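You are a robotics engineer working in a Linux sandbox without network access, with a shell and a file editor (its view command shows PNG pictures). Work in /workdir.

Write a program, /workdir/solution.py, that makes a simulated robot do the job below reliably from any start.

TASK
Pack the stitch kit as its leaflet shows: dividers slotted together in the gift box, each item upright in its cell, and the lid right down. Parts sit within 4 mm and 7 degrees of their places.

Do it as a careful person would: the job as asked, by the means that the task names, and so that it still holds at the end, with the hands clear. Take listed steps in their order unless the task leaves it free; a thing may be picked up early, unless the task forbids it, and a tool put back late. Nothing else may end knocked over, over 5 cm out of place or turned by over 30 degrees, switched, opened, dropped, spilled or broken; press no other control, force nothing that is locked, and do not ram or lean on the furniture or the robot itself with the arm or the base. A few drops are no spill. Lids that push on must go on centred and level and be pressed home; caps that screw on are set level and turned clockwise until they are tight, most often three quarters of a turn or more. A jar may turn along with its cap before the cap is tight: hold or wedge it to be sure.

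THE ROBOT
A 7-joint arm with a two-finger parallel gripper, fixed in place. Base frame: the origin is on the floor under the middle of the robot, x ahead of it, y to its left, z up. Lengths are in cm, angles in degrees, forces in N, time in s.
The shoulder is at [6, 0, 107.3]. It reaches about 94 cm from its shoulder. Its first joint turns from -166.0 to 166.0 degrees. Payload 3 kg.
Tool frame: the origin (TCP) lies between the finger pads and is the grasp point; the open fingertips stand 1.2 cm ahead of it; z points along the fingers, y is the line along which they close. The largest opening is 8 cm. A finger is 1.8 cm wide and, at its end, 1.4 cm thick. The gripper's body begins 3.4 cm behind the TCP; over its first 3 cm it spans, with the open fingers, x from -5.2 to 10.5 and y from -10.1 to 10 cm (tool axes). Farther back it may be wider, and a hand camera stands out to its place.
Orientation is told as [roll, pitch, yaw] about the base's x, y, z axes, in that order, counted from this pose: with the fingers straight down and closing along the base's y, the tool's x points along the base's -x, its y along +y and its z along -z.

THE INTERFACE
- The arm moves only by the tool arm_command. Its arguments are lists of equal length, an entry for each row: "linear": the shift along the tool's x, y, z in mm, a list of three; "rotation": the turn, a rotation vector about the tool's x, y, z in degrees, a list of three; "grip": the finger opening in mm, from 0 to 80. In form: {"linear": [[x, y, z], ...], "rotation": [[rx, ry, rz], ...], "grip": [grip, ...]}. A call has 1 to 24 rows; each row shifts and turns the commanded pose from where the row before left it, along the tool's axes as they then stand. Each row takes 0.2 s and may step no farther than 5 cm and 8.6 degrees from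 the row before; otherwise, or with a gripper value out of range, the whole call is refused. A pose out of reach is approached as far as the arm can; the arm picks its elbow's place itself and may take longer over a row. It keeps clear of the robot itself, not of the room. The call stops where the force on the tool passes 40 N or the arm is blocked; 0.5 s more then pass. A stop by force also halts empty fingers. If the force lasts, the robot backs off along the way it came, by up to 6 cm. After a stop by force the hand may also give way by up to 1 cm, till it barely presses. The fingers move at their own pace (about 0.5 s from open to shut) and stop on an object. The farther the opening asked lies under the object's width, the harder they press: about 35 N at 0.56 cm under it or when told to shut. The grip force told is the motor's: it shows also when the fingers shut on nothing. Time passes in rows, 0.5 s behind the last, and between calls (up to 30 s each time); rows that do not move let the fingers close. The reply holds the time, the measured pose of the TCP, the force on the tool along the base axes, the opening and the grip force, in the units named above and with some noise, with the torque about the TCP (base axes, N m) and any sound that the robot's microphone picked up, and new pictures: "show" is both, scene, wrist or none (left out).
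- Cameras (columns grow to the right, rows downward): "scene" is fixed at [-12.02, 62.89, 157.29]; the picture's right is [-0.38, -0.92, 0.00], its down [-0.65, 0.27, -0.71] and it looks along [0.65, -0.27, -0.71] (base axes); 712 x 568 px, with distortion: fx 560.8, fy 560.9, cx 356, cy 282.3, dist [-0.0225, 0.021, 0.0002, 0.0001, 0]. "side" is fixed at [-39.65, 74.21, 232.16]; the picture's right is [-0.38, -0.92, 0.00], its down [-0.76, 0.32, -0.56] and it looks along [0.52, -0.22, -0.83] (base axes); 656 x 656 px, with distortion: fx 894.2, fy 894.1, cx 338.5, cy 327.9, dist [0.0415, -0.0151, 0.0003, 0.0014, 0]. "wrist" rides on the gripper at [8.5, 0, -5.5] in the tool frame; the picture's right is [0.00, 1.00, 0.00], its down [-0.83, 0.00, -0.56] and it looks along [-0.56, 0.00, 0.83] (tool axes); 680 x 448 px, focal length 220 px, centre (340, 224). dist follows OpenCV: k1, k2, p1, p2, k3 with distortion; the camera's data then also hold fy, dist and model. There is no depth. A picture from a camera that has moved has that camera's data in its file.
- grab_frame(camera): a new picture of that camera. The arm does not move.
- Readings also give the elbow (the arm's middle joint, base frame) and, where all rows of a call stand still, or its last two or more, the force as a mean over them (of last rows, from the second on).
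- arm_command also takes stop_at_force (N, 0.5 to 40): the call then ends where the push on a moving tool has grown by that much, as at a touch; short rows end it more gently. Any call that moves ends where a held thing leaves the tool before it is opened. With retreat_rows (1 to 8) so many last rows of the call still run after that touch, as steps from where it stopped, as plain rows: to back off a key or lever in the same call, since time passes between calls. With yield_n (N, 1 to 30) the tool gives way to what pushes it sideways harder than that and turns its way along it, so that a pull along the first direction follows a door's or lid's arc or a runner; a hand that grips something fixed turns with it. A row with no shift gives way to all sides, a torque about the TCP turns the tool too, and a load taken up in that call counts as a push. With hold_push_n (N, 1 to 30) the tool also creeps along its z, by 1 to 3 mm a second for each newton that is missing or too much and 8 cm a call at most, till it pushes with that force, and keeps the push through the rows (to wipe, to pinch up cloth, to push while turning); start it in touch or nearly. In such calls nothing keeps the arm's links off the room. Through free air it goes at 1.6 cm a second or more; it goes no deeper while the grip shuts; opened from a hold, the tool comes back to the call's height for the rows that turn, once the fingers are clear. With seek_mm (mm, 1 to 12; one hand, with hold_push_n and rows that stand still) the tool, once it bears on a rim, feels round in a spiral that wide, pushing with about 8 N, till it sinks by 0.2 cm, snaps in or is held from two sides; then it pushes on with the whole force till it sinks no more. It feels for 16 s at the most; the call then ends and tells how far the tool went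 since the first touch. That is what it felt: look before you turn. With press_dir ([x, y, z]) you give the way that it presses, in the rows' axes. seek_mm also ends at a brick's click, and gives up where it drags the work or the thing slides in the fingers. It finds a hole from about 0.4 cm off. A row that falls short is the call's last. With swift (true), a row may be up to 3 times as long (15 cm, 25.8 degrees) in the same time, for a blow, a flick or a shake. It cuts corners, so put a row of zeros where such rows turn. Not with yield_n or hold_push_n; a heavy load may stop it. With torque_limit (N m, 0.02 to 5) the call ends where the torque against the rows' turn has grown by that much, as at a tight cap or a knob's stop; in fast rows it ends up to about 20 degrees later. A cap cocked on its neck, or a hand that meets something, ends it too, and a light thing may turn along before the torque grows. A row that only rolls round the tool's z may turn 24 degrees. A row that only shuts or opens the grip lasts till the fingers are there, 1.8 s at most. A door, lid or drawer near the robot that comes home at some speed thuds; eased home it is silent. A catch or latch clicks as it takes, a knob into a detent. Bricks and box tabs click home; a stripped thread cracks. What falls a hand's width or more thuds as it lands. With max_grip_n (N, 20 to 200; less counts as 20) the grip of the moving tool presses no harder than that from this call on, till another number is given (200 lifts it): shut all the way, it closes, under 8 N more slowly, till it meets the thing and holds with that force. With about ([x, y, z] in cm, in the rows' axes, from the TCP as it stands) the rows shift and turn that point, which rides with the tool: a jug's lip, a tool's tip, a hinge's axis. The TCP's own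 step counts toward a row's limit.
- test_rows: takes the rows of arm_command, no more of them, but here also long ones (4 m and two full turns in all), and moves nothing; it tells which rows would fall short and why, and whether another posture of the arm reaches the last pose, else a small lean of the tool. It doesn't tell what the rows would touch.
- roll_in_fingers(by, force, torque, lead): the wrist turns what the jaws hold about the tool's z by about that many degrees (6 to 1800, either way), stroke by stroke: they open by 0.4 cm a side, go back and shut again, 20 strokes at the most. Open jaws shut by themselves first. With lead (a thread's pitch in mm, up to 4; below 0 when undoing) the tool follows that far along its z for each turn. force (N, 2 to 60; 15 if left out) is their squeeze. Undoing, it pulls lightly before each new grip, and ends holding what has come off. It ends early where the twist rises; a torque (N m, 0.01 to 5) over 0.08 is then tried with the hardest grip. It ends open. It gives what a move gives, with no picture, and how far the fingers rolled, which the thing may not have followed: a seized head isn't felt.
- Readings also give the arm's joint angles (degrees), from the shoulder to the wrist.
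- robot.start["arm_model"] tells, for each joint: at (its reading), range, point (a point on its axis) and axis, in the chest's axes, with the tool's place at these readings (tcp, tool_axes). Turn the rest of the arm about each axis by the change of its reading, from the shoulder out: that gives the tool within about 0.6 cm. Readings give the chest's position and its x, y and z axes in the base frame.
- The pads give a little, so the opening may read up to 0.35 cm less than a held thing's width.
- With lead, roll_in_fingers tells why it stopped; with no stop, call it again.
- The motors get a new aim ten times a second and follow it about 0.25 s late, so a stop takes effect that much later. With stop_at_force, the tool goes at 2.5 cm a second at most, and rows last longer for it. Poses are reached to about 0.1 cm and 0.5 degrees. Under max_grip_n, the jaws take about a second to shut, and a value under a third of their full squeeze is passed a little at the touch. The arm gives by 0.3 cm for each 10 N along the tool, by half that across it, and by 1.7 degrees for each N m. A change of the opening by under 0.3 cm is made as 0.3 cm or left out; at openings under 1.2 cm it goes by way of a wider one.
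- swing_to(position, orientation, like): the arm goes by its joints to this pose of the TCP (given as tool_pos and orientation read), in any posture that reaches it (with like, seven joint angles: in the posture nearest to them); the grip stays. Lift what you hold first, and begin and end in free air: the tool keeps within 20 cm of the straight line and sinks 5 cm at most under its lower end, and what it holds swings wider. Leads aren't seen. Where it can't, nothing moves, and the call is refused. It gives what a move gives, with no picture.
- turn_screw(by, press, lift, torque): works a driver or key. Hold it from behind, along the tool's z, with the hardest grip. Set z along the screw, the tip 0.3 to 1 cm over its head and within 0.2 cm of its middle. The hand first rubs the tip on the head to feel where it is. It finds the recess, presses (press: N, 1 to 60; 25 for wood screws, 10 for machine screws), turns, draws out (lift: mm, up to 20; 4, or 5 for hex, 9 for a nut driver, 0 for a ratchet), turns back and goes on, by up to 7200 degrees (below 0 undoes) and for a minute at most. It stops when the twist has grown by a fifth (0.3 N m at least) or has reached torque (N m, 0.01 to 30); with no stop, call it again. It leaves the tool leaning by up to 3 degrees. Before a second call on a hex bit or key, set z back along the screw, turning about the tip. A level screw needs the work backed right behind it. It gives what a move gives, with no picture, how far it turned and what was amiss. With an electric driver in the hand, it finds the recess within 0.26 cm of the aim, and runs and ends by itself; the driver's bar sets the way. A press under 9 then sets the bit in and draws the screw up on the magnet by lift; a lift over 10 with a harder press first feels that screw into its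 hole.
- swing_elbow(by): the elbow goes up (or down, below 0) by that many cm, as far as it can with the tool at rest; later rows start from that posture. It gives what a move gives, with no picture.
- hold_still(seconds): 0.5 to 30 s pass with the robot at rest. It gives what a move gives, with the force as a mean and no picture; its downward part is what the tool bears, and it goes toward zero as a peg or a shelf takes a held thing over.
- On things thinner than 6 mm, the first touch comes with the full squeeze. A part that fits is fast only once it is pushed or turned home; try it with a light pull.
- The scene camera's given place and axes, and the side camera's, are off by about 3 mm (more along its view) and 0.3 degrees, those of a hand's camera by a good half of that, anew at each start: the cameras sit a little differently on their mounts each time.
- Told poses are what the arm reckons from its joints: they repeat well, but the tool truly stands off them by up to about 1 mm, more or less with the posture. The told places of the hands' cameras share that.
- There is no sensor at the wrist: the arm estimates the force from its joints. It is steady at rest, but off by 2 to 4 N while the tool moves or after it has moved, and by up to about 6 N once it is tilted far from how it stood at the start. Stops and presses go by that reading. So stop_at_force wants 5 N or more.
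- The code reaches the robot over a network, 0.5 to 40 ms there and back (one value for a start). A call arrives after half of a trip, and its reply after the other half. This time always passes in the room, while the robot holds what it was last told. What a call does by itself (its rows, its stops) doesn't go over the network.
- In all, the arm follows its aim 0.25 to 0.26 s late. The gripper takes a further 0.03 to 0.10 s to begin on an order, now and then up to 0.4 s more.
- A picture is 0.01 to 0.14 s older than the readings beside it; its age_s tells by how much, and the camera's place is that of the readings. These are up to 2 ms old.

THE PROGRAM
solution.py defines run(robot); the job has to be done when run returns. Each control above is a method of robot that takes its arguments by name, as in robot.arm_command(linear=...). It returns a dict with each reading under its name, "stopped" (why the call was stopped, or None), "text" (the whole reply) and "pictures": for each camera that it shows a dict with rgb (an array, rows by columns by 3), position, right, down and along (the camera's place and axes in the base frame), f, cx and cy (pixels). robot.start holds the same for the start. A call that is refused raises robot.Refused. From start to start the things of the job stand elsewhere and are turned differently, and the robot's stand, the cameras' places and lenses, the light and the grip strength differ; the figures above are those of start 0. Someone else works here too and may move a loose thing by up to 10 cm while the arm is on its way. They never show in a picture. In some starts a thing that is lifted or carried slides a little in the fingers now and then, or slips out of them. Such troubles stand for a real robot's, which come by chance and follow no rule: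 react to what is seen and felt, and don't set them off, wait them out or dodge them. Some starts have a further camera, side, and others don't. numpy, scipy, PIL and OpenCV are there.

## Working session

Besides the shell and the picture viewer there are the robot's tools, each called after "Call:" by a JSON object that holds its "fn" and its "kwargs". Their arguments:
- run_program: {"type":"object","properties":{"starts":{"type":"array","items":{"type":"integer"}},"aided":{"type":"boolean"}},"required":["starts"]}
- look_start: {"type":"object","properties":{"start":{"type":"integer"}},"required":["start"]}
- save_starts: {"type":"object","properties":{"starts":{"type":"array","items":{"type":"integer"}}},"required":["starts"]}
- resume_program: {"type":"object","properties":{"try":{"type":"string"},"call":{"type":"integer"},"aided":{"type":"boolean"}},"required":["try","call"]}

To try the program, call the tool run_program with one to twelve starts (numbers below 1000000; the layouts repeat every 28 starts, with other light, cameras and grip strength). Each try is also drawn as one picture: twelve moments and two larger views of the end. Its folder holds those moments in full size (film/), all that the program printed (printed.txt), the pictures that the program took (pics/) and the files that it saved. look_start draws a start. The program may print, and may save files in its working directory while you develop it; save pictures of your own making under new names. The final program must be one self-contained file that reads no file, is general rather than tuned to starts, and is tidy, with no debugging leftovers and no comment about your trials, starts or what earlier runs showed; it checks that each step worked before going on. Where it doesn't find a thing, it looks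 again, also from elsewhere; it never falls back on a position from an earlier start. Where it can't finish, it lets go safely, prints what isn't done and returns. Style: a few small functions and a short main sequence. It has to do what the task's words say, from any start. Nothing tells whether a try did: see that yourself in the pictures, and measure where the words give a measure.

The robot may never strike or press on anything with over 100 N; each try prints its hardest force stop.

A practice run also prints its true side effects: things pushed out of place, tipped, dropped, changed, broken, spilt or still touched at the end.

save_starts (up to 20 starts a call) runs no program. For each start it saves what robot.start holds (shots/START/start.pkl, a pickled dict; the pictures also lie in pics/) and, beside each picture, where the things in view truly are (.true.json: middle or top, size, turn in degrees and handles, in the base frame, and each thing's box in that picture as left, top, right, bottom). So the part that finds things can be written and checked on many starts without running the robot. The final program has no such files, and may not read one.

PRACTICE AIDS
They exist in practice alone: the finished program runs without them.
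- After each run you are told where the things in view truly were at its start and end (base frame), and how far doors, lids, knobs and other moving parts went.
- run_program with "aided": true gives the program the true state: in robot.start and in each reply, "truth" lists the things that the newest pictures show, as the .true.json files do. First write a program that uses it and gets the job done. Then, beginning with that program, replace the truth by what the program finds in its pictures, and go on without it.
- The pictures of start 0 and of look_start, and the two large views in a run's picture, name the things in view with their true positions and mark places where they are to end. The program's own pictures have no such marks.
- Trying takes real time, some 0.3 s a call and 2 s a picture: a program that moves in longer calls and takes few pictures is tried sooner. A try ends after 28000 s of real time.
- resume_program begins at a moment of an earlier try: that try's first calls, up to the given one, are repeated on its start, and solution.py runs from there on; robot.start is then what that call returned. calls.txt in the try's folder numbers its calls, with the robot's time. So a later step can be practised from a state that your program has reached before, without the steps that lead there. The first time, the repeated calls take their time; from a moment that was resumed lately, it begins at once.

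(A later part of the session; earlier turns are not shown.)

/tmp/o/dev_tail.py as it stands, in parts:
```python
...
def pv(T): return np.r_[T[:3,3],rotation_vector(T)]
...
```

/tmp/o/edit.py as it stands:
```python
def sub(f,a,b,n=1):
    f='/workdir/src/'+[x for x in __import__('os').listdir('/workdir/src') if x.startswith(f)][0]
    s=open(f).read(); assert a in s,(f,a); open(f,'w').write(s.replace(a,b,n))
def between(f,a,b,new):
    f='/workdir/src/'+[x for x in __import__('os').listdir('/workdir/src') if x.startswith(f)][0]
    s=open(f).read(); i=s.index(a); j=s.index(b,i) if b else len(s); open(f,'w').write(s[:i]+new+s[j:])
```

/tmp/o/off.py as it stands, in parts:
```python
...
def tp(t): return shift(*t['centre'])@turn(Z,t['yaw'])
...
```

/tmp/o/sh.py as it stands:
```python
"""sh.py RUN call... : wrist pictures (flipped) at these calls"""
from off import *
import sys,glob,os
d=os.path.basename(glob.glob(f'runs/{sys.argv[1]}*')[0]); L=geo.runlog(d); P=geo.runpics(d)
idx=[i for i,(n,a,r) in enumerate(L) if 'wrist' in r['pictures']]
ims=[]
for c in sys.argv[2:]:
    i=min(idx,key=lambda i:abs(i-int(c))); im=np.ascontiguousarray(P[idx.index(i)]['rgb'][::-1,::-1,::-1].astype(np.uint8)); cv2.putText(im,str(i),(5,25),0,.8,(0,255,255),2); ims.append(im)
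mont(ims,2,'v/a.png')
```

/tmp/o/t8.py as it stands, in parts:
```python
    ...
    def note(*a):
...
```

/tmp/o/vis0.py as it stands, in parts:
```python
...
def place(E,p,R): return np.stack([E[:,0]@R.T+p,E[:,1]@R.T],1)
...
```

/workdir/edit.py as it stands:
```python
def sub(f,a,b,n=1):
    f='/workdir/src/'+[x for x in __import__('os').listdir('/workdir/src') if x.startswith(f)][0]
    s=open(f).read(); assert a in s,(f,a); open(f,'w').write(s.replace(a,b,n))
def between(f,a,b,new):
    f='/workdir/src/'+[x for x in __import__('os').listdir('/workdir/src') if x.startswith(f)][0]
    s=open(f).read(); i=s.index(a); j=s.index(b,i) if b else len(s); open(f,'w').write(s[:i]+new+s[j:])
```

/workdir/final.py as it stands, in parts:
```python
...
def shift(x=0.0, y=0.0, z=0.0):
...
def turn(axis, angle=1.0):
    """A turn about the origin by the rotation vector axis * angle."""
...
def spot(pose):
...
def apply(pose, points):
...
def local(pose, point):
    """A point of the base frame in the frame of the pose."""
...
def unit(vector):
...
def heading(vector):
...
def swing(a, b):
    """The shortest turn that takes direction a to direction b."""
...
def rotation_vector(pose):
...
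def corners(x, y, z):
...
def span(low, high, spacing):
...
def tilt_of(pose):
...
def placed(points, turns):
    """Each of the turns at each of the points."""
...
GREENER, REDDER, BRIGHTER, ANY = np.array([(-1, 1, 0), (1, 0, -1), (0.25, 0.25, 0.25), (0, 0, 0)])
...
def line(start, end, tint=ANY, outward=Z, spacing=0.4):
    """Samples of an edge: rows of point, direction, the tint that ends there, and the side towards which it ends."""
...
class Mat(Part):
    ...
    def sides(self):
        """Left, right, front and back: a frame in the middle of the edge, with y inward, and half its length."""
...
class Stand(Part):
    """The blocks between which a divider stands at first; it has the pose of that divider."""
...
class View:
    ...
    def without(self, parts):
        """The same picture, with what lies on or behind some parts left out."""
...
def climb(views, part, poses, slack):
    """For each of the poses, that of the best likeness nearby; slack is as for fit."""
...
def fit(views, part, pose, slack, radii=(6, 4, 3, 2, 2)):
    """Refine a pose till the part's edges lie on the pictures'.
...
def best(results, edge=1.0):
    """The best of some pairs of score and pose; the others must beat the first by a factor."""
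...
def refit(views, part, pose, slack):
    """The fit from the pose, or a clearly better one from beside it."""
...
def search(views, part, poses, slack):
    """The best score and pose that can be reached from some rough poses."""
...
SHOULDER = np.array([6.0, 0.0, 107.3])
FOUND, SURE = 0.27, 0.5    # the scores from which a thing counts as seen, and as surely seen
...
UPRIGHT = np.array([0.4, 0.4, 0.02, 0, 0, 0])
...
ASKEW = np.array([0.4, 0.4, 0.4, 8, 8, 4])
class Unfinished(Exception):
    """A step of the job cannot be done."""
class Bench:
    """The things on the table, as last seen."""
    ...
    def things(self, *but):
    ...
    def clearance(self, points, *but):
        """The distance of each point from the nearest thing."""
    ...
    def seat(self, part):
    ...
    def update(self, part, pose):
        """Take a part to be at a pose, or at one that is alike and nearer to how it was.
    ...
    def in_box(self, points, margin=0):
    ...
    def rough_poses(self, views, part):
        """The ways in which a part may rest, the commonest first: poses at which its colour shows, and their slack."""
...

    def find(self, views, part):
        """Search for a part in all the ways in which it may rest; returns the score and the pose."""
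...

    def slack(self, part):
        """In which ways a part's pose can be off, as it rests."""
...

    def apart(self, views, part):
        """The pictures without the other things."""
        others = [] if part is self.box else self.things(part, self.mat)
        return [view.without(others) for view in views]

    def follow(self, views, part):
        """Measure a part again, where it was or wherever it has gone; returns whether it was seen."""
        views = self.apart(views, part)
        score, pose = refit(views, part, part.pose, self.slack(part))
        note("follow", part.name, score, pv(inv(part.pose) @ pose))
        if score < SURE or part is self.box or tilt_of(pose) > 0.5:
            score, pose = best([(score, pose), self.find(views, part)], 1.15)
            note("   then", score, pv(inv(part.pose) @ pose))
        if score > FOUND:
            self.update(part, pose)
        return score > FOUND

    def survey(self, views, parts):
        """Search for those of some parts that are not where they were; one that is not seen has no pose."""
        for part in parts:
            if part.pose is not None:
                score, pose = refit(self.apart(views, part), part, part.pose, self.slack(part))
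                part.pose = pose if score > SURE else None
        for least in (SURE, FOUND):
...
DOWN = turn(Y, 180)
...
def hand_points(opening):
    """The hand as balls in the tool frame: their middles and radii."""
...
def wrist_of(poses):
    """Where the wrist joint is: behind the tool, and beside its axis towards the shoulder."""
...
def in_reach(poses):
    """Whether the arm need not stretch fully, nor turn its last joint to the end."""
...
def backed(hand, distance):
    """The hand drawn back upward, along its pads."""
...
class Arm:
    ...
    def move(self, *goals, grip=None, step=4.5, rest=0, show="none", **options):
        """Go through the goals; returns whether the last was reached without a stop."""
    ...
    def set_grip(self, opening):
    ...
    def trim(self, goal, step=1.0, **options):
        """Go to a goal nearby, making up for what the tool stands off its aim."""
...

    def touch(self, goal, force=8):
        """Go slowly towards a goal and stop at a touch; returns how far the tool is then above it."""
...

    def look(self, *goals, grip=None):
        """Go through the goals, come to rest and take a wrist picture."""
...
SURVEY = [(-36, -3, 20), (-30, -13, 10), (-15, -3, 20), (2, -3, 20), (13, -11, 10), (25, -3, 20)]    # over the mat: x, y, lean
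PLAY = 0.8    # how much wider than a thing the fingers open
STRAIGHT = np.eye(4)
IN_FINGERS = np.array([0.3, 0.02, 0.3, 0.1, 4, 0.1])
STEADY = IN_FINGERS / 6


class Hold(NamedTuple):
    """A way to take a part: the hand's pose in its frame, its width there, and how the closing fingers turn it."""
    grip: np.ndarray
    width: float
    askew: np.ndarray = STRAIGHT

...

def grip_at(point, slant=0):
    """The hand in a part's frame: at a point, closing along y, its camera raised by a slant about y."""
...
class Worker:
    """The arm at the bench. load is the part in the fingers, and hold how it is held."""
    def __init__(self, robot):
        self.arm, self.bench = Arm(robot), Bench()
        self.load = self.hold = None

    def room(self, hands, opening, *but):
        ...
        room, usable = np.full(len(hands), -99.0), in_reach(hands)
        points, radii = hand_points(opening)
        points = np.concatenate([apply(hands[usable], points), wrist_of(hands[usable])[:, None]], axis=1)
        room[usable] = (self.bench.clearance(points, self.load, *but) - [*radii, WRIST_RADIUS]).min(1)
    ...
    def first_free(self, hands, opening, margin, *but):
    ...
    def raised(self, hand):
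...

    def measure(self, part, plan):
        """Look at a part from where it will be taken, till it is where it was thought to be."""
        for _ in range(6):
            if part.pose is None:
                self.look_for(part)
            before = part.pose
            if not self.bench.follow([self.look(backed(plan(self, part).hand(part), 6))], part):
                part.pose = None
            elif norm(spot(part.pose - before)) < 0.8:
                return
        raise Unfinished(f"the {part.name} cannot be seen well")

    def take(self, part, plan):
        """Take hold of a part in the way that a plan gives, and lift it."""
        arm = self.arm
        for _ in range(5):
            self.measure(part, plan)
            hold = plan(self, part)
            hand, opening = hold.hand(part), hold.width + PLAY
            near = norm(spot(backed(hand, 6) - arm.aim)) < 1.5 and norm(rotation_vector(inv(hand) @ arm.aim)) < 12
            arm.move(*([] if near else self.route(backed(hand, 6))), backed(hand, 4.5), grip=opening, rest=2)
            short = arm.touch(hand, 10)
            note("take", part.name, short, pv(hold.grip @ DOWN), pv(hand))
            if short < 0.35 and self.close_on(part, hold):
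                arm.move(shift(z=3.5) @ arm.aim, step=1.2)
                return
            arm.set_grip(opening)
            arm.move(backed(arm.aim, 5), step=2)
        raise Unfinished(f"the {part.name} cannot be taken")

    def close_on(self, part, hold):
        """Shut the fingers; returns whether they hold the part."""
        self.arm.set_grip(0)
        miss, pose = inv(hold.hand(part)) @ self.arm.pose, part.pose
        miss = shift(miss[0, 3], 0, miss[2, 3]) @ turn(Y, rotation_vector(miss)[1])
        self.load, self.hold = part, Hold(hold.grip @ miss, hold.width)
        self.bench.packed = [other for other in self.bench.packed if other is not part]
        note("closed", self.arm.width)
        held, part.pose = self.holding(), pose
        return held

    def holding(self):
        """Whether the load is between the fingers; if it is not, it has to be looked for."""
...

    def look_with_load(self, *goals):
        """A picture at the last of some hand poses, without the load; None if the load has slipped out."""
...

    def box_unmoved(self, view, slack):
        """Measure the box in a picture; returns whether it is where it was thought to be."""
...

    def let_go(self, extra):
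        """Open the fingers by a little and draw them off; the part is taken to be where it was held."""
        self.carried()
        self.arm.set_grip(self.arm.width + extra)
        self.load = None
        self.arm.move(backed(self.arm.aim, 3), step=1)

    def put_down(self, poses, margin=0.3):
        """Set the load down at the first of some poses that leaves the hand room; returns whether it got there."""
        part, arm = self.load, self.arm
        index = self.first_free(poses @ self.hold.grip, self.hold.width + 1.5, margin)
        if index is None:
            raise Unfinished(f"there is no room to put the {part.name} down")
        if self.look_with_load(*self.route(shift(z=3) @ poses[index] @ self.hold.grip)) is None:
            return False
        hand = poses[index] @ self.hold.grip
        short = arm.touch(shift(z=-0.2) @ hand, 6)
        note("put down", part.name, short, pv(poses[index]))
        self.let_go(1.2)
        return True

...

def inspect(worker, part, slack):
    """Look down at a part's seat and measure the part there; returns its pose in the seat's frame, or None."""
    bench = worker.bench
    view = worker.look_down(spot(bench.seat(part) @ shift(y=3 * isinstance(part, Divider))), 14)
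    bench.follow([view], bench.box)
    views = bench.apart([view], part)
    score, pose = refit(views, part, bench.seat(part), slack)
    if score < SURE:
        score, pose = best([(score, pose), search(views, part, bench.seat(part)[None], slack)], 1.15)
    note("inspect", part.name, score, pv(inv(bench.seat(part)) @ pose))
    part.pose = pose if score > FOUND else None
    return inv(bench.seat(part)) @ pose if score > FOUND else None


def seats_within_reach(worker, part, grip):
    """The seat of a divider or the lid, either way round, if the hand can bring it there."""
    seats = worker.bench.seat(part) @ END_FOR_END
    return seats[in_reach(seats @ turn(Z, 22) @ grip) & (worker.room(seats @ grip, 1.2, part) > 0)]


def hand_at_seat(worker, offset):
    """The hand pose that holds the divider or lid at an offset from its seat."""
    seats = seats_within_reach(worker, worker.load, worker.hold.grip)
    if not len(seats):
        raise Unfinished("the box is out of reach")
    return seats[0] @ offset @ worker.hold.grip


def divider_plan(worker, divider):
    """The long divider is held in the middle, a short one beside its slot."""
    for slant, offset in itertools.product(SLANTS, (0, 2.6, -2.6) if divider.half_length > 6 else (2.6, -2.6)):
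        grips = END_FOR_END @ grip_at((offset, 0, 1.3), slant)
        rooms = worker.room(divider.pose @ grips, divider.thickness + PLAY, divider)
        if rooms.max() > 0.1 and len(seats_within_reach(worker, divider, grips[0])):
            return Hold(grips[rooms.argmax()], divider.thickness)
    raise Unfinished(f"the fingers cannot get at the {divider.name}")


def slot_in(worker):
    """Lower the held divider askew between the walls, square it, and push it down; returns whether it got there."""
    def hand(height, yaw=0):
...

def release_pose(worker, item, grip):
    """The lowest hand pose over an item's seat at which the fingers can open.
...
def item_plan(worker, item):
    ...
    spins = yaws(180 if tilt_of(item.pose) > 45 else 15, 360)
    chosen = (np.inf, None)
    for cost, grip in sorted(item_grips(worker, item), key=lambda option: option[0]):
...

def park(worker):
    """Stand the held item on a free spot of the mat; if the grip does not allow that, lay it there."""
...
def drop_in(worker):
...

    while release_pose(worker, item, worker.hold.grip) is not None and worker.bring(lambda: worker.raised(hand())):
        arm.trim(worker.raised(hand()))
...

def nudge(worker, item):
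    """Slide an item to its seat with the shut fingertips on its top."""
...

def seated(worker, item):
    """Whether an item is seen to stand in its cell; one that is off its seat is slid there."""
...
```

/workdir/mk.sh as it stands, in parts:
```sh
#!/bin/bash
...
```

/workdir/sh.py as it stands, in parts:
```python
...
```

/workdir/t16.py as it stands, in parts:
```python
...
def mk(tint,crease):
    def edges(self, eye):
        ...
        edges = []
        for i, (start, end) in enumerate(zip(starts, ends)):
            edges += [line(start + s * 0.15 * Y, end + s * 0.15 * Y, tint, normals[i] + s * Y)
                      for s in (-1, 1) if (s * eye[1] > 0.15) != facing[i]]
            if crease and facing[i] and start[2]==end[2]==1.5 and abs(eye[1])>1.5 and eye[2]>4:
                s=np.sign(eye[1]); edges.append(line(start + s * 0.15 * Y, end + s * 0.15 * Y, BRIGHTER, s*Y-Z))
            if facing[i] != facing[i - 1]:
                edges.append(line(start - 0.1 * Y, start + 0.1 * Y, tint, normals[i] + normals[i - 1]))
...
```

```bash
cd /workdir && export OMP_NUM_THREADS=1 OPENBLAS_NUM_THREADS=1; python - <<'E'
from edit import *
between('20','''        for i, (start, end) in enumerate(zip(starts, ends)):
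            edges += [line(start + s * 0.15 * Y''','''            if facing[i] != facing[i - 1]:''','''        for i, (start, end) in enumerate(zip(starts, ends)):
            tint = REDDER + min(normals[i, 2], 0) * BRIGHTER
            edges += [line(start + s * 0.15 * Y, end + s * 0.15 * Y, tint, normals[i] + s * Y)
                      for s in (-1, 1) if (s * eye[1] > 0.15) != facing[i]]
''')
between('40','    def find(self','    def slack(','''    def vacant(self, poses, part):
        """Which of the poses are not that of another part."""
        taken = [spot(other.pose) for other in self.parts if other is not part and other.pose is not None]
        return norm(spot(poses)[:, None] - np.reshape(taken, (-1, 3)), axis=2).min(1, initial=9) > 1.2

    def find(self, views, part):
        """Search for a part in all the ways in which it may rest; returns the score and the pose."""
        found = (0.0, None)
        for poses, slack in self.rough_poses(views, part):
            score, pose = search(views, part, poses[self.vacant(poses, part)], slack)
            if score and (part is self.box or self.vacant(pose[None], part)[0]):
                found = best([found, (score * (0.85 if slack is ASKEW else 1), pose)])
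            if found[0] > 0.7:
                break
        return found

''')
sub('40','''        """Which of the poses are not that of another part."""
        taken = [spot(other.pose) for other in self.parts if other is not part and other.pose is not None]
''','''        """Which of the poses are not that of another part of its kind."""
        taken = [spot(other.pose) for other in self.things(part) if type(other) is type(part)]
''')
sub('40','if score and (part is self.box or self.vacant(pose[None], part)[0]):','if score and self.vacant(pose[None], part)[0]:')
between('40','    def apart(','    def survey(','''    def apart(self, views, part):
        """The pictures without the other things; the walls of the box stay as the background of a divider in it."""
        walled = isinstance(part, Divider) and part.pose is not None and self.in_box(spot(part.pose))
        others = [] if part is self.box else self.things(part, self.mat, self.box if walled else None)
        return [view.without(others) for view in views]

    def confirm(self, views, part):
        """The score and the pose of a part near where it was."""
        return refit(self.apart(views, part), part, part.pose, self.slack(part))

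    def follow(self, views, part):
        """Measure a part again, where it was or wherever it has gone; returns whether it was seen."""
        score, pose = self.confirm(views, part)
        note("follow", part.name, score, pv(inv(part.pose) @ pose))
        if score < SURE or part is self.box or tilt_of(pose) > 0.5:
            score, pose = best([(score, pose), self.find(self.apart(views, part), part)], 1.15)
            note("   then", score, pv(inv(part.pose) @ pose))
        seen = score > (FOUND if norm(spot(pose - part.pose)) < 3 else 1.4 * FOUND)
        if seen:
            self.update(part, pose)
        return seen

''')
sub('40','score, pose = refit(self.apart(views, part), part, part.pose, self.slack(part))\n                part.pose = pose if','score, pose = self.confirm(views, part)\n                part.pose = pose if')
E
cat t8.py; ls shots | head -40; sed -n 1,60p t7.py | head -50
```

```text
from off import *
import time,sys,multiprocessing as mp
def one(d):
    scores={}
    def note(*a):
        if a[0]=="mat": scores["mat"]=np.array(a[1:])
        if a[0]=='found': scores.setdefault(a[1],[]).append(a[2])
    S.note=note
    V=runviews(d); T=geo.runlog(d)[0][2]['truth']; views=[V[k] for k in list(V)[slice(1,4) if d[:3]=='006' else slice(2,7) if d<'011' else slice(2,8)]]
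    t0=time.time(); b=Bench(); tb=tp(T[0])@shift(z=2.3)
    b.spot_box(views,spot(tb)+.7,5,(-3,0,3))
    ring=apply(b.box.pose, corners((-22, -19, -16, 16), span(-12, 10, 2), [-Box.height]))
    g=grey_gains(np.concatenate([v.colours_at(ring) for v in views]))
    for v in views: v.balance(g)
    b.spot_furniture(views)
    b.survey(views,b.parts)
    o=f"{d} {time.time()-t0:.0f}s box {pv(inv(tb)@b.box.pose)[[0,1,2,5]]} mat {pv(inv(tb)@b.mat.pose)[[0,1,5]]} {b.mat.half} {scores['mat']} "
    out=[]
    for p in [b.lid,*b.dividers,*b.items]:
        t=[x for x in T if all(w in x['name'] for w in p.name.split())]
        if p.pose is None: out.append(f"{p.name} MISSING"); continue
        s=scores[p.name].pop(0); t=min(t,key=lambda x:norm(spot(p.pose)-x['centre'])) if t else None
        e=norm(spot(p.pose)-t['centre']) if t else 0; ti=tilt_of(p.pose)
        if s<.55 or e>.35 or ti>1 or (t and t['tilt']>3): out.append(f"{p.name.split()[0]} {s:.2f} e{e:.1f}"+(f" t{ti:.0f}/{t['tilt'] if t else ''}" if ti>1 or (t and t['tilt']>3) else ''))
    return o+'; '.join(out), draw(views[0],[(p,p.pose) for p in [b.mat,b.box,b.lid,*b.dividers,*b.items] if p.pose is not None],1)
if __name__=='__main__':
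    import glob,os
    ds=sorted(sum([[os.path.basename(x) for x in glob.glob(f'runs/{a}*')] for a in sys.argv[1:]],[]))
    with mp.Pool(2) as P: R=P.map(one,ds,1)
    for o,_ in R: print(o)
    mont([r[1] for r in R],2,'v/a.png')
0
1
10
11
12
13
14
15
16
17
18
19
2
20
21
22
23
24
25
26
27
3
4
5
6
7
8
9
from off import *
st=geo.start(25); v=View(st['pictures']['scene']); print(list(st['pictures']))
mont([v.rgb[...,::-1].astype(np.uint8),cv2.cvtColor(np.uint8(255*v.colour('teal')),cv2.COLOR_GRAY2BGR)],2,'v/a.png',.8)
import json
T=json.load(open(f'shots/25/pics/000_scene.true.json')); T=T if isinstance(T,list) else T['things']; tb=tp(T[0])@shift(z=2.3)
P=v.project(apply(tb,Box.skin['teal'][:,0])); print([np.percentile(sample(c,P),[20,50,80]) for c in v.hsv])
```

```bash
cd /workdir && export OMP_NUM_THREADS=1 OPENBLAS_NUM_THREADS=1; python - <<'E'
from edit import *
between('50','    def touch(','    def look(','''    def touch(self, goal, force=8, heights=(0,)):
        """Go slowly to some heights over a goal in turn and stop at a touch; returns how far the tool is above it."""
        for height in heights:
            if not self.trim(shift(z=height) @ goal, 0.4, stop_at_force=force):
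                break
        return self.pose[2, 3] - goal[2, 3]

''')
between('60','PLAY = ','def grip_at','''PLAY = 0.8    # how much wider than a thing the fingers open
IN_FINGERS = np.array([0.3, 0.02, 0.3, 0.1, 4, 0.1])


class Hold(NamedTuple):
    """A way to take a part: the hand's pose in the part's frame, and the part's width there."""
    grip: np.ndarray
    width: float


''')
sub('60','self.load = self.hold = None','self.load = self.hold = self.taken_from = None')
sub('60','points, radii = hand_points(opening)\n        points = np.conc','points, radii = hand_points(min(opening, 8))\n        points = np.conc')
between('60','    def measure(','    def holding(','''    def measure(self, part, plan):
        """Look at a part from where it will be taken, till it is where it was thought to be; returns the plan's hold."""
        for _ in range(6):
            if part.pose is None:
                self.look_for(part)
            before, hold = part.pose, plan(self, part)
            views = [self.look(backed(part.pose @ hold.grip, 6))] if hold else []
            if not views or self.bench.confirm(views, part)[0] < 0.9 * SURE:
                views.append(self.look_down(spot(before), 14))
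            hold = self.bench.follow(views, part) and plan(self, part)
            if not hold:
                part.pose = None
            elif norm(spot(part.pose - before)) < 0.8:
                return hold
        raise Unfinished(f"the fingers cannot get at the {part.name}")

    def take(self, part, plan):
        """Take hold of a part in the way that a plan gives, and lift it; returns whether that worked."""
        arm, hold = self.arm, self.measure(part, plan)
        hand, opening = part.pose @ hold.grip, hold.width + PLAY
        near = norm(spot(backed(hand, 6) - arm.aim)) < 1.5 and norm(rotation_vector(inv(hand) @ arm.aim)) < 12
        arm.move(*([] if near else self.route(backed(hand, 6))), backed(hand, 4.5), grip=opening, rest=2)
        short = arm.touch(hand, 10)
        note("take", part.name, short, pv(hold.grip @ DOWN), pv(hand))
        return self.lift(part, hold) if short < 0.35 else self.withdraw(opening)

    def lift(self, part, hold):
        """Shut the fingers on a part and lift it; returns whether they hold it."""
        arm, pose = self.arm, part.pose
        arm.set_grip(0)
        miss = inv(pose @ hold.grip) @ arm.pose
        miss = shift(miss[0, 3], 0, miss[2, 3]) @ turn(Y, rotation_vector(miss)[1])
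        self.load, self.hold, self.taken_from = part, Hold(hold.grip @ miss, hold.width), pose
        note("closed", self.arm.width)
        if not self.holding():
            part.pose = pose
            return self.withdraw(hold.width + PLAY)
        arm.move(shift(z=3.5) @ arm.aim, step=1.2)
        return self.holding()

    def withdraw(self, opening):
        """Open the fingers and draw them off."""
        self.arm.set_grip(opening)
        self.arm.move(backed(self.arm.aim, 3), step=1)

''')
between('60','    def look_with_load(','    def box_unmoved(','''    def gauge(self, view):
        """Measure how the load sits in the fingers. An item has slid only if that fits the picture clearly better."""
        part, pose, least = self.load, self.carried().pose, FOUND
        if isinstance(part, Item):
            least = 1.4 * fit([view], part, pose, IN_FINGERS / 6)[0]
            score, pose = refit([view], part, climb([view], part, pose[None], IN_FINGERS)[0], IN_FINGERS)
        elif isinstance(part, Divider):
            score, pose = fit([view], part, pose, (0.3, 0.05, 0.05, 0, 0.5, 0.5), (9, 6, 4, 3, 2, 2))
        else:
            starts = pose @ np.array([turn(axis, angle) for axis in (X, Y) for angle in (0, -5, 5)])
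            starts[3] = climb([view], part, pose[None], ASKEW)[0]
            score, pose = best(fit([view], part, start, ASKEW / 2, (24, 16, 12, 9, 6, 4, 3, 2, 2)) for start in starts)
        note("held", part.name, least, score, pv(inv(part.pose) @ pose), "SLID" if score > least and isinstance(part, Item) else "")
        if score > least:
            self.hold = Hold(inv(pose) @ self.arm.pose, self.hold.width)

    def look_with_load(self, *goals):
        """A picture at the last of some hand poses, without the load; None if the load has slipped out."""
        view = self.arm.look(*goals)
        if not self.holding():
            return None
        self.gauge(view)
        return view.without([self.carried()])

''')
between('60','    def let_go(',None,'''    def let_go(self, extra):
        """Open the fingers by a little and draw them off; the part is taken to be where it was held."""
        self.carried()
        self.load = None
        self.withdraw(self.arm.width + extra)

    def put_down(self, poses=np.zeros((0, 4, 4))):
        """Set the load down at the first of some poses that leaves the hand room, or else where it came from.

        Returns whether it got to one of the poses.
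        """
        index = self.first_free(poses @ self.hold.grip, self.hold.width + 1.5, 0.3, self.bench.mat)
        pose = self.taken_from if index is None else poses[index]
        if self.look_with_load(*self.route(shift(z=3) @ pose @ self.hold.grip)) is None:
            return False
        short = self.arm.touch(pose @ self.hold.grip, 6, (1.3, -0.2))
        note("put down", self.load.name, short, index, pv(pose))
        self.let_go(1.2)
        return index is not None
''')
between('70','def inspect(','def release_pose(','''def inspect(worker, part, slack):
    """Look down at a part's seat and measure the part there; returns its pose in the seat's frame, or None."""
    bench = worker.bench
    view = worker.look_down(spot(bench.seat(part) @ shift(y=3 * isinstance(part, Divider))), 14)
    bench.follow([view], bench.box)
    views = bench.apart([view], part)
    score, pose = refit(views, part, bench.seat(part), slack)
    if score < SURE:
        score, pose = best([(score, pose), bench.find(views, part)], 1.15)
    note("inspect", part.name, score, pv(inv(bench.seat(part)) @ pose))
    if score < FOUND:
        part.pose = None
        return None
    bench.update(part, pose)
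    return inv(bench.seat(part)) @ part.pose


def seats_within_reach(worker, part, hold):
    """The seat of a divider or the lid, either way round, if the hand can bring it there."""
    seats = worker.bench.seat(part) @ END_FOR_END
    rooms = worker.room(seats @ hold.grip, hold.width + 1, part)
    return seats[(rooms > 0) & in_reach(seats @ turn(Z, 22 * isinstance(part, Divider)) @ hold.grip)]


def hand_at_seat(worker, offset):
    """The hand pose that holds the divider or lid at an offset from its seat."""
    seats = seats_within_reach(worker, worker.load, worker.hold)
    if not len(seats):
        raise Unfinished("the box is out of reach")
    return seats[0] @ offset @ worker.hold.grip


def first_hold(worker, part, options, margin, *but):
    """Of some grips and widths, the first that leaves the hand a margin, at whichever end of the part leaves more."""
    for grip, width in options:
        grips = END_FOR_END @ grip
        rooms = worker.room(part.pose @ grips, width + PLAY, *but)
        if rooms.max() > margin and len(seats_within_reach(worker, part, Hold(grip, width))):
            return Hold(grips[rooms.argmax()], width)
    return None


def divider_plan(worker, divider):
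    """The long divider is held in the middle, a short one beside its slot, and a fallen one by its edges."""
    offsets = (0, 2.6, -2.6) if divider.half_length > 6 else (2.6, -2.6)
    if tilt_of(divider.pose) < 45:
        options = [(grip_at((offset, 0, 1.3), slant), divider.thickness) for slant in SLANTS for offset in offsets]
        return first_hold(worker, divider, options, 0.1, divider)
    upward = swing(Z, np.sign(divider.pose[2, 1]) * Y)
    grips = np.array([upward @ end @ turn(X, roll) @ grip_at((offset, 0, 1.05 + abs(roll) / 25 + abs(slant) / 70), slant)
                      for roll in (0, 15, -15) for slant in (0, -12, 12) for offset in (0, 2.6, -2.6) for end in END_FOR_END])
    index = worker.first_free(divider.pose @ grips, 3 + PLAY, -0.1, divider)
    return None if index is None else Hold(grips[index], 3)


def stand_up(worker):
    """Lay the held divider so that its top juts out over the mat's front edge, tip it up on one pad and grip it."""
    arm, bench, divider = worker.arm, worker.bench, worker.load
    front, half = bench.mat.sides()[2]
    flat = turn(X, 90) @ END_FOR_END[int(worker.hold.grip[1, 2] > 0)]
    poses = front @ placed(corners(sorted(span(12 - half, half - 12, 2), key=abs), [0.5], [0.15]), flat[None])
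    body = corners(span(-divider.half_length, divider.half_length, 1), [0], (-1.5, 0, 1.5))
    if not worker.put_down(poses[bench.clearance(apply(poses, body), divider, bench.mat).min(1) > 1.5]):
        return False
    if not bench.follow([worker.look_down(spot(divider.pose), 14)], divider):
        return False
    offset = 0 if divider.half_length > 6 else 2.6
    frame = shift(*spot(divider.pose)) @ turn(Z, heading(divider.pose[:3, 2]) + 90) @ shift(0, 1.5, -0.15)
    divider.pose = frame @ turn(X, 30) @ shift(0, 0.15, 1.5)
    grips = END_FOR_END @ grip_at((offset, 0, 1.3))
    hold = Hold(grips[worker.room(divider.pose @ grips, 2.2, divider).argmax()], divider.thickness)

    def hand(raised, depth, gap):
        edge = spot(frame @ turn(X, 90 - raised) @ shift(z=3)) - spot(frame @ turn(X, 30) @ shift(z=3))
        return shift(*edge) @ divider.pose @ shift(0, gap - 0.15, 1.4 - depth) @ hold.grip

    arm.move(*worker.route(hand(0, -3, 0.7)), grip=2.2, rest=2)
    arm.trim(hand(0, 0.45, 0.7), 0.5)
    arm.move(*(hand(raised, 0.45, 1.1) for raised in range(0, 61, 5)), hand(60, 1.4, 1.1), step=0.3, rest=1)
    arm.move(hand(60, 1.4, 0.5), grip=1.3, rest=1)
    return worker.lift(divider, hold)


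def slot_in(worker):
    """Lower the held divider askew between the walls, square it, and push it down; returns whether it got there."""
    def hand(height, yaw=0):
        return hand_at_seat(worker, shift(z=height) @ turn(Z, yaw))

    def long_stands(view):
        """Measure the long divider under a short one; if it has fallen over, it has to be packed again."""
        if crossing and bench.follow([view], long) and tilt_of(long.pose) > 20:
            bench.packed.remove(long)
        return not crossing or long in bench.packed

    arm, bench, divider, long = worker.arm, worker.bench, worker.load, worker.bench.dividers[0]
    crossing = divider is not long
    entered, stages = (3.8, (3.2, 2.5, 1.8, 1.1, -0.2)) if crossing else (2.6, (1.3, 0.5, -0.2))
    if not worker.bring(lambda: hand(5.4, 22)) or arm.touch(hand(entered, 22)) > 0.25:
        return False
    view = worker.look_with_load(hand(entered), hand(entered - 0.25))
    if not (worker.box_unmoved(view, 1) and long_stands(view)):
        return False
    aside = crossing * np.clip(local(long.pose, spot(bench.seat(divider)))[1], -0.25, 0.25)
    goal = shift(*-aside * long.pose[:3, 1]) @ hand(0)
    left = arm.touch(goal, 8, stages)
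    if 0.25 < left < 1.5:
        left = arm.touch(goal, 18, [-0.2])
    note("slot", left, aside, pv(inv(goal) @ arm.pose))
    if len(bench.packed) == 1 and not ((view := worker.look_with_load()) and long_stands(view)):
        return False
    return left < 0.4


def place_divider(worker, divider):
    if not worker.take(divider, divider_plan) or worker.hold.width > 1 and not stand_up(worker):
        return
    if slot_in(worker):
        worker.let_go(1.0)
    elif worker.holding():
        worker.arm.move(shift(z=3) @ worker.arm.aim, step=1)
        worker.put_down()


def divider_seated(worker, divider):
    error = inspect(worker, divider, (0.2, 0.2, 0.1, 1, 0.5, 1))
    return error is not None and norm(spot(error)) < 0.35 and tilt_of(error) < 5


''')
between('70','    chosen = (np.inf, None)','def park(','''    least, spin, hold = np.inf, np.eye(4), None
    for cost, grip in sorted(item_grips(worker, item), key=lambda option: option[0]):
        if cost < least:
            hands = item.pose @ spins @ grip
            rooms = worker.room(hands, item.thickness + PLAY, item)
            index = np.argmax(np.minimum(rooms, 0.6) - 0.05 * hands[:, :2, 0] @ unit(spot(item.pose) - SHOULDER)[:2])
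            cost += 40 * max(0.25 - rooms[index], 0)
            if rooms[index] > 0 and cost < least:
                least, spin, hold = cost, spins[index], Hold(grip, item.thickness)
    note("plan", item.name, least)
    item.pose = item.pose @ spin
    return hold


''')
between('70','    while release_pose(','def nudge(','''    if release_pose(worker, item, worker.hold.grip) is None or not worker.bring(lambda: worker.raised(hand())):
        return False
    arm.trim(worker.raised(hand()))
    short = arm.touch(hand())
    note("drop", item.name, short, pv(inv(worker.bench.seat(item)) @ worker.carried().pose))
    if short < 0.4 and release_pose(worker, item, worker.hold.grip) is not None:
        worker.let_go(0.5)
        return True
    arm.move(worker.raised(arm.aim), step=1)
    return False


def place_item(worker, item):
    if worker.take(item, item_plan) and not drop_in(worker) and worker.holding():
        park(worker)


''')
between('70','def seated(',None,'''def item_seated(worker, item):
    """Whether an item is seen to stand in its cell; one that is off its seat is slid there."""
    for slack in (0.28, 0.28, 0.32, 1.8):
        error = inspect(worker, item, UPRIGHT)
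        if error is None or norm(spot(error)) > 1.8 or tilt_of(error) > 7:
            return False
        if norm(spot(error)) < slack:
            return True
        nudge(worker, item)
    return False


def lid_plan(worker, lid):
    """Take the lid by its knot; if it lies too far off for that, lean the hand and take in the near wall too."""
    slants = (0, -8, 8, -16, 16, -24, 24)
    by_knot = [(grip_at((0, 0, 1.4 + abs(slant) / 70), slant), lid.thickness) for slant in slants[:5]]
    by_wall = [(shift(x, -2.66, 1.15) @ turn(X, 15) @ end @ grip_at((0, 0, 0), slant), 7.63)
               for slant in slants for x in (0, 0.6, -0.6) for end in END_FOR_END]
    hold = first_hold(worker, lid, by_knot + by_wall, 0.03)
    note("lid plan", hold and pv(hold.grip @ DOWN))
    return hold


def place_lid(worker, lid):
    """Measure lid and box side by side, lower the lid and press it home; where it meets the rim, try a little aside."""
    arm, bench = worker.arm, worker.bench
    if not worker.take(lid, lid_plan):
        return
    for x, y in ((0, 0), (0, 0), (0, 0.2), (0, -0.2), (0.2, 0), (-0.2, 0)):
        if not worker.bring(lambda: shift(*-15 * bench.box.pose[:3, 1]) @ hand_at_seat(worker, shift(z=3.5))):
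            return
        goal = hand_at_seat(worker, shift(x, y))
        arm.move(shift(z=3.5) @ goal, shift(z=3) @ goal, rest=2)
        left = arm.touch(goal, 10, (2.5, 2.0, -0.5))
        note("lid", left, pv(inv(goal) @ arm.pose))
        if left < 0.7:
            left = arm.touch(goal, 22, [-1.5])
            note("pressed", left)
            worker.let_go(1.2)
            return
        arm.move(shift(z=2.5) @ arm.aim, step=1)
    worker.put_down()


def lid_seated(worker, lid):
    bench = worker.bench
    view = worker.look_down(spot(bench.box.pose @ shift(y=-8)), 16)
    score, lid.pose = best(fit([view], lid, start, ASKEW / 2, (12, 9, 6, 4, 3, 2, 2)) for start in (lid.pose, bench.seat(lid)))
    error = inv(bench.seat(lid)) @ lid.pose
    note("lid on", score, pv(error))
    return score > FOUND and norm(spot(error)) < 1 and error[2, 3] < 0.3 and tilt_of(error) < 1.5


def pack(worker, parts, place, seated):
    """Place the parts in their order, till each has been seen in its seat."""
    bench = worker.bench
    for _ in range(2 * len(parts) + 12):
        part = next((part for part in parts if part not in bench.packed), None)
        if part is None:
            return
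        if part.pose is None:
            worker.look_for(part)
        if norm(spot(part.pose - bench.seat(part))[:2]) < 1.8 and seated(worker, part):
            bench.packed.append(part)
        else:
            place(worker, part)
    raise Unfinished(f"the {part.name} does not go in")


def run(robot):
    worker = Worker(robot)
    bench = worker.bench
    try:
        look_round(worker)
        pack(worker, bench.dividers, place_divider, divider_seated)
        pack(worker, bench.items, place_item, item_seated)
        pack(worker, [bench.lid], place_lid, lid_seated)
        print("The kit is packed.")
    except Unfinished as trouble:
        if worker.holding():
            worker.put_down()
        print(f"Not finished, as {trouble}. Not packed:", ", ".join(part.name for part in bench.parts if part not in bench.packed))
    worker.arm.move(shift(z=8) @ worker.arm.aim, grip=8)
''')
E
./mk.sh; cat > t17.py <<'E'
"""lid plans on all layouts"""
from off import *
import json
for s in range(28):
    T={}
    for cam in ('scene','side','wrist'):
        try: t=json.load(open(f'shots/{s}/pics/000_{cam}.true.json'))
        except Exception: continue
        t=t if isinstance(t,list) else t['things']
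        for x in t: T[x['name'],tuple(x['centre'])]=x
    T=list(T.values())
    w=Worker.__new__(Worker); b=w.bench=Bench(); w.load=None
    b.box.pose=tp([x for x in T if 'box' in x['name']][0])@shift(z=2.3); b.mat.pose=b.box.pose@shift(0,-1.6,-4.6)
    b.lid.pose=b.box.pose@shift(26.4,6.8,-4.6+1.9)
    for d,x in zip(b.dividers[1:],[x for x in T if 'short' in x['name']]): d.pose=tp(x); b.stands.append(Stand(d)); d.pose=None
    h=lid_plan(w,b.lid)
    print(s,round(norm((spot(b.lid.pose)-SHOULDER)[:2]),1),h and (h.width,pv(h.grip@DOWN)[:3],np.degrees(np.arcsin(h.grip[:2,2])),norm(wrist_of(b.lid.pose@h.grip)-SHOULDER).round(1),w.room((b.lid.pose@h.grip)[None],h.width+PLAY,b.lid,b.mat)),local(b.box.pose,spot(b.stands[0].pose)),rotation_vector(inv(b.box.pose)@b.stands[0].pose)[2].round())
E
python t17.py
```

```text
0 85.6 (7.63, array([-0.6 , -2.66,  1.15]), array([ 0., 15.]), np.float64(70.5), array([2.77])) [17.54 -9.05 -3.1 ] 90.0
1 72.3 (2.16, array([0. , 0. , 1.4]), array([0., 0.]), np.float64(64.1), array([5.85])) [17.61 -8.98 -3.1 ] 90.0
2 81.1 (2.16, array([0.  , 0.  , 1.63]), array([16.,  0.]), np.float64(70.6), array([3.26])) [17.47 -9.26 -3.1 ] 91.0
3 77.0 (2.16, array([0. , 0. , 1.4]), array([0., 0.]), np.float64(68.7), array([5.86])) [17.47 -8.98 -3.1 ] 90.0
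4 82.0 (7.63, array([ 0.  , -2.66,  1.15]), array([ 0., 15.]), np.float64(67.9), array([2.77])) [17.47 -8.98 -3.1 ] 90.0
5 78.9 (2.16, array([0. , 0. , 1.4]), array([0., 0.]), np.float64(70.6), array([5.85])) [17.54 -9.05 -3.1 ] 90.0
6 81.7 (7.63, array([ 0.  , -2.66,  1.15]), array([ 0., 15.]), np.float64(66.6), array([2.77])) [17.47 -8.98 -3.1 ] 90.0
7 85.6 (7.63, array([-0.6 , -2.66,  1.15]), array([ 0., 15.]), np.float64(70.5), array([2.77])) [17.54 -9.05 -3.1 ] 90.0
8 72.3 (2.16, array([0. , 0. , 1.4]), array([0., 0.]), np.float64(64.1), array([5.85])) [17.61 -8.98 -3.1 ] 90.0
9 77.0 (2.16, array([0. , 0. , 1.4]), array([0., 0.]), np.float64(68.7), array([5.86])) [17.47 -8.98 -3.1 ] 90.0
10 81.1 (2.16, array([0.  , 0.  , 1.63]), array([16.,  0.]), np.float64(70.6), array([3.26])) [17.47 -8.98 -3.1 ] 90.0
11 83.5 (7.63, array([ 0.  , -2.66,  1.15]), array([ 0., 15.]), np.float64(69.0), array([2.77])) [17.47 -8.98 -3.1 ] 90.0
12 87.8 (7.63, array([ 0.  , -2.66,  1.15]), array([24.  , 13.68]), np.float64(70.6), array([1.93])) [17.61 -9.26 -3.1 ] 91.0
13 83.5 (7.63, array([ 0.  , -2.66,  1.15]), array([ 0., 15.]), np.float64(69.0), array([2.77])) [17.47 -9.55 -3.1 ] 90.0
14 83.5 (7.63, array([ 0.  , -2.66,  1.15]), array([ 0., 15.]), np.float64(69.0), array([2.77])) [17.54 -9.05 -3.1 ] 90.0
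15 75.0 (2.16, array([0. , 0. , 1.4]), array([0., 0.]), np.float64(66.7), array([5.85])) [17.47 -8.98 -3.1 ] 90.0
16 72.4 (2.16, array([0. , 0. , 1.4]), array([0., 0.]), np.float64(64.2), array([5.86])) [17.54 -9.05 -3.1 ] 90.0
17 82.0 (7.63, array([ 0.  , -2.66,  1.15]), array([ 0., 15.]), np.float64(67.9), array([2.77])) [17.47 -8.98 -3.1 ] 90.0
18 72.4 (2.16, array([0. , 0. , 1.4]), array([0., 0.]), np.float64(64.1), array([5.86])) [17.54 -9.05 -3.1 ] 90.0
19 69.9 (2.16, array([0. , 0. , 1.4]), array([0., 0.]), np.float64(61.7), array([5.86])) [17.47 -8.98 -3.1 ] 90.0
20 76.6 (2.16, array([0. , 0. , 1.4]), array([0., 0.]), np.float64(68.4), array([5.85])) [17.47 -8.98 -3.1 ] 90.0
21 74.4 (2.16, array([0. , 0. , 1.4]), array([0., 0.]), np.float64(66.1), array([5.86])) [17.47 -8.98 -3.1 ] 90.0
22 78.9 (2.16, array([0. , 0. , 1.4]), array([0., 0.]), np.float64(70.6), array([5.85])) [17.54 -9.05 -3.1 ] 90.0
23 81.1 (2.16, array([0.  , 0.  , 1.63]), array([16.,  0.]), np.float64(70.6), array([3.26])) [17.47 -8.98 -3.1 ] 90.0
24 75.0 (2.16, array([0. , 0. , 1.4]), array([0., 0.]), np.float64(66.7), array([5.85])) [17.47 -8.98 -3.1 ] 90.0
25 75.0 (2.16, array([0. , 0. , 1.4]), array([0., 0.]), np.float64(66.7), array([5.85])) [17.47 -8.98 -3.1 ] 90.0
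26 83.5 (7.63, array([ 0.  , -2.66,  1.15]), array([ 0., 15.]), np.float64(69.0), array([2.77])) [17.54 -9.05 -3.1 ] 90.0
27 76.6 (2.16, array([0. , 0. , 1.4]), array([0., 0.]), np.float64(68.4), array([5.85])) [17.47 -8.98 -3.1 ] 90.0
```

```bash
cd /workdir && export OMP_NUM_THREADS=1 OPENBLAS_NUM_THREADS=1; python - <<'E'
from edit import *
sub('70','slants = (0, -8, 8, -16, 16, -24, 24)','slants = (*SLANTS, -24, 24, -32, 32)')
sub('70','for slant in slants[:5]]','for slant in SLANTS]')
E
cat > x_lid.py <<'E'

def run(robot):
    worker = Worker(robot); bench = worker.bench
    bench.parts = [bench.lid]
    look_round(worker)
    try: pack(worker, [bench.lid], place_lid, lid_seated); print("lid ok")
    except Unfinished as t: print(t)
E
./xp.sh x_lid.py; grep -n "inspect white" runs/012_start12/notes.txt runs/012_start0/notes.txt; tail -3 runs/012_start12/notes.txt | cut -c1-100
```

```text
runs/012_start12/notes.txt:208:[196] inspect white tin 0.77 [-0.04  0.01  0.01  0.   -0.   -0.  ]
runs/012_start0/notes.txt:207:[195] inspect white tin 0.88 [-0.15 -0.33  0.    0.    0.    0.  ]
runs/012_start0/notes.txt:212:[201] inspect white tin 0.82 [ 0.06  0.19  0.01  0.   -0.    0.  ]
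[196] follow gift box 0.77 [ 0.02 -0.03  0.01 -0.   -0.   -0.02]
[196]    then 0.77 [ 0.02 -0.03  0.01 -0.   -0.   -0.02]
[196] inspect white tin 0.77 [-0.04  0.01  0.01  0.   -0.   -0.  ]
```

Call:
{"fn": "resume_program", "kwargs": {"try": "012_start12", "call": 196, "aided": true}}

```text
start 12: the program ran to its end; ended at 581 s after 38 calls; force stops 0; side effects: kit lid is still touched; picture: runs/014_start12/film.png
truly, at the start (base frame, cm): teal gift box middle [66.8, 38.5, 77.2], turned -45.0 degrees; long divider middle [57.0, 28.5, 76.4], turned -44.0 degrees; short divider middle [72.7, 19.5, 76.4], turned 46.0 degrees; short divider middle [76.4, 15.9, 76.4], turned 46.0 degrees; short divider middle [80.1, 12.2, 76.4], turned 46.0 degrees; short divider middle [83.8, 8.6, 76.4], turned 46.0 degrees; red thread spool middle [66.4, 27.3, 76.8], turned 126.0 degrees; yellow thread spool middle [40.3, 56.5, 76.8], turned 172.0 degrees; green thread spool middle [59.4, 58.5, 76.8], turned 85.0 degrees; blue thread spool middle [47.1, 45.4, 76.8], turned 72.0 degrees; purple thread spool middle [28.5, 53.7, 76.8], turned -141.0 degrees; black thread spool middle [51.0, 67.8, 76.8], turned 164.0 degrees; pink bead pot middle [36.3, 63.0, 76.7], turned -9.0 degrees; brass thimble middle [53.7, 51.2, 76.0], turned -139.0 degrees; orange tape measure middle [43.5, 49.9, 75.7], turned 107.0 degrees; silver pin tin middle [39.2, 43.0, 75.7], turned -159.0 degrees
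truly, at the end (base frame, cm): teal gift box middle [66.9, 38.6, 77.2], turned -46.0 degrees; long divider middle [67.0, 38.6, 76.8], turned -46.0 degrees; short divider middle [62.4, 43.2, 76.8], turned 44.0 degrees; short divider middle [71.6, 34.0, 76.8], turned 45.0 degrees; short divider middle [65.4, 40.1, 76.8], turned 45.0 degrees; short divider middle [68.4, 37.0, 76.8], turned 45.0 degrees; red thread spool middle [62.8, 46.8, 77.2], turned 142.0 degrees; yellow thread spool middle [65.9, 43.6, 77.2], turned 157.0 degrees; green thread spool middle [68.8, 40.6, 77.2], turned 85.0 degrees; blue thread spool middle [71.9, 37.5, 77.2], turned 73.0 degrees; purple thread spool middle [74.9, 34.4, 77.2], turned -171.0 degrees; black thread spool middle [71.0, 30.5, 77.2], turned 148.0 degrees; pink bead pot middle [59.0, 42.9, 77.1], turned -24.0 degrees; brass thimble middle [64.9, 36.7, 76.4], turned -140.0 degrees; orange tape measure middle [68.0, 33.6, 76.1], turned 91.0 degrees; silver pin tin middle [61.9, 39.6, 76.1], turned -173.0 degrees
the box cannot be seen well
```

```bash
cd /workdir && export OMP_NUM_THREADS=1 OPENBLAS_NUM_THREADS=1; cut -c1-150 runs/014_start12/notes.txt | head -40; python sh.py 014_start12 9 15 16 30
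```

```text
[3] calibrated 0.96 [ 0.18 -0.03 -0.15 -0.07 -0.    0.08]
[9] mat 0.63
[9] box [ 66.89  38.51  79.53  -0.    -0.   -45.54] mat [-0.   -2.19 -4.6  -0.   -0.    1.14] [40. 17.] leaflet [-3.07 21.31 -5.8  -0.    0.    6.27] 
[9] found lid 0.75 [26.29  6.85 -2.67] 0.00
[9] lid plan [  0.     2.66   1.15  36.48  22.59 171.61]
[13] follow lid 0.44 [-0.05 -0.08 -0.01  0.    0.    0.18]
[13]    then 0.44 [-0.05 -0.08 -0.01  0.    0.    0.18]
[13] lid plan [  0.     2.66   1.15  36.48  22.59 171.61]
[16] take lid -0.05 [  0.     2.66   1.15  36.48  22.59 171.61] [ 88.41  22.66  78.01  61.24 139.35   6.38]
[17] closed 7.46
[19] held lid 0.27 0.21 [ 0.38 -0.08  0.1  -0.82  0.54  0.29] 
[19] follow gift box 0.08 [ 0.08 -0.09  0.    0.   -0.    0.47]
[19]    then 0.08 [ 0.08 -0.09  0.    0.   -0.    0.47]
[20] held lid 0.27 0.18 [ 0.35 -0.08  0.09 -0.78  0.54  0.25] 
[20] follow gift box 0.08 [ 0.07 -0.11 -0.    0.   -0.    0.47]
[20]    then 0.08 [ 0.07 -0.11 -0.    0.   -0.    0.47]
[26] follow gift box 0.64 [-0.02  0.01 -0.02 -0.    0.   -0.02]
[26]    then 0.64 [-0.02  0.01 -0.02 -0.    0.   -0.02]
[28] held lid 0.27 0.16 [ 0.23 -0.08  0.06 -0.7   0.64  0.03] 
[28] follow gift box 0.06 [-0.05 -0.12 -0.   -0.    0.    0.11]
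[28]    then 0.06 [-0.05 -0.12 -0.   -0.    0.    0.11]
[29] held lid 0.27 0.20 [ 0.33 -0.08  0.08 -0.89  0.7   0.1 ] 
[29] follow gift box 0.08 [ 0.11 -0.09  0.    0.   -0.    0.56]
[29]    then 0.08 [ 0.11 -0.09  0.    0.   -0.    0.56]
[35] follow gift box 0.60 [-0.01  0.03  0.   -0.    0.   -0.03]
[35]    then 0.60 [-0.01  0.03  0.   -0.    0.   -0.03]
[37] held lid 0.27 0.17 [ 0.24 -0.08  0.05 -0.87  0.74 -0.04] 
[37] follow gift box 0.07 [-0.01 -0.08 -0.    0.   -0.    0.3 ]
[37]    then 0.07 [-0.01 -0.08 -0.    0.   -0.    0.3 ]
[38] held lid 0.27 0.20 [ 0.3  -0.08  0.06 -1.01  0.76  0.02] 
[38] follow gift box 0.08 [ 0.16 -0.05  0.    0.   -0.    0.35]
[38]    then 0.08 [ 0.16 -0.05  0.    0.   -0.    0.35]
```

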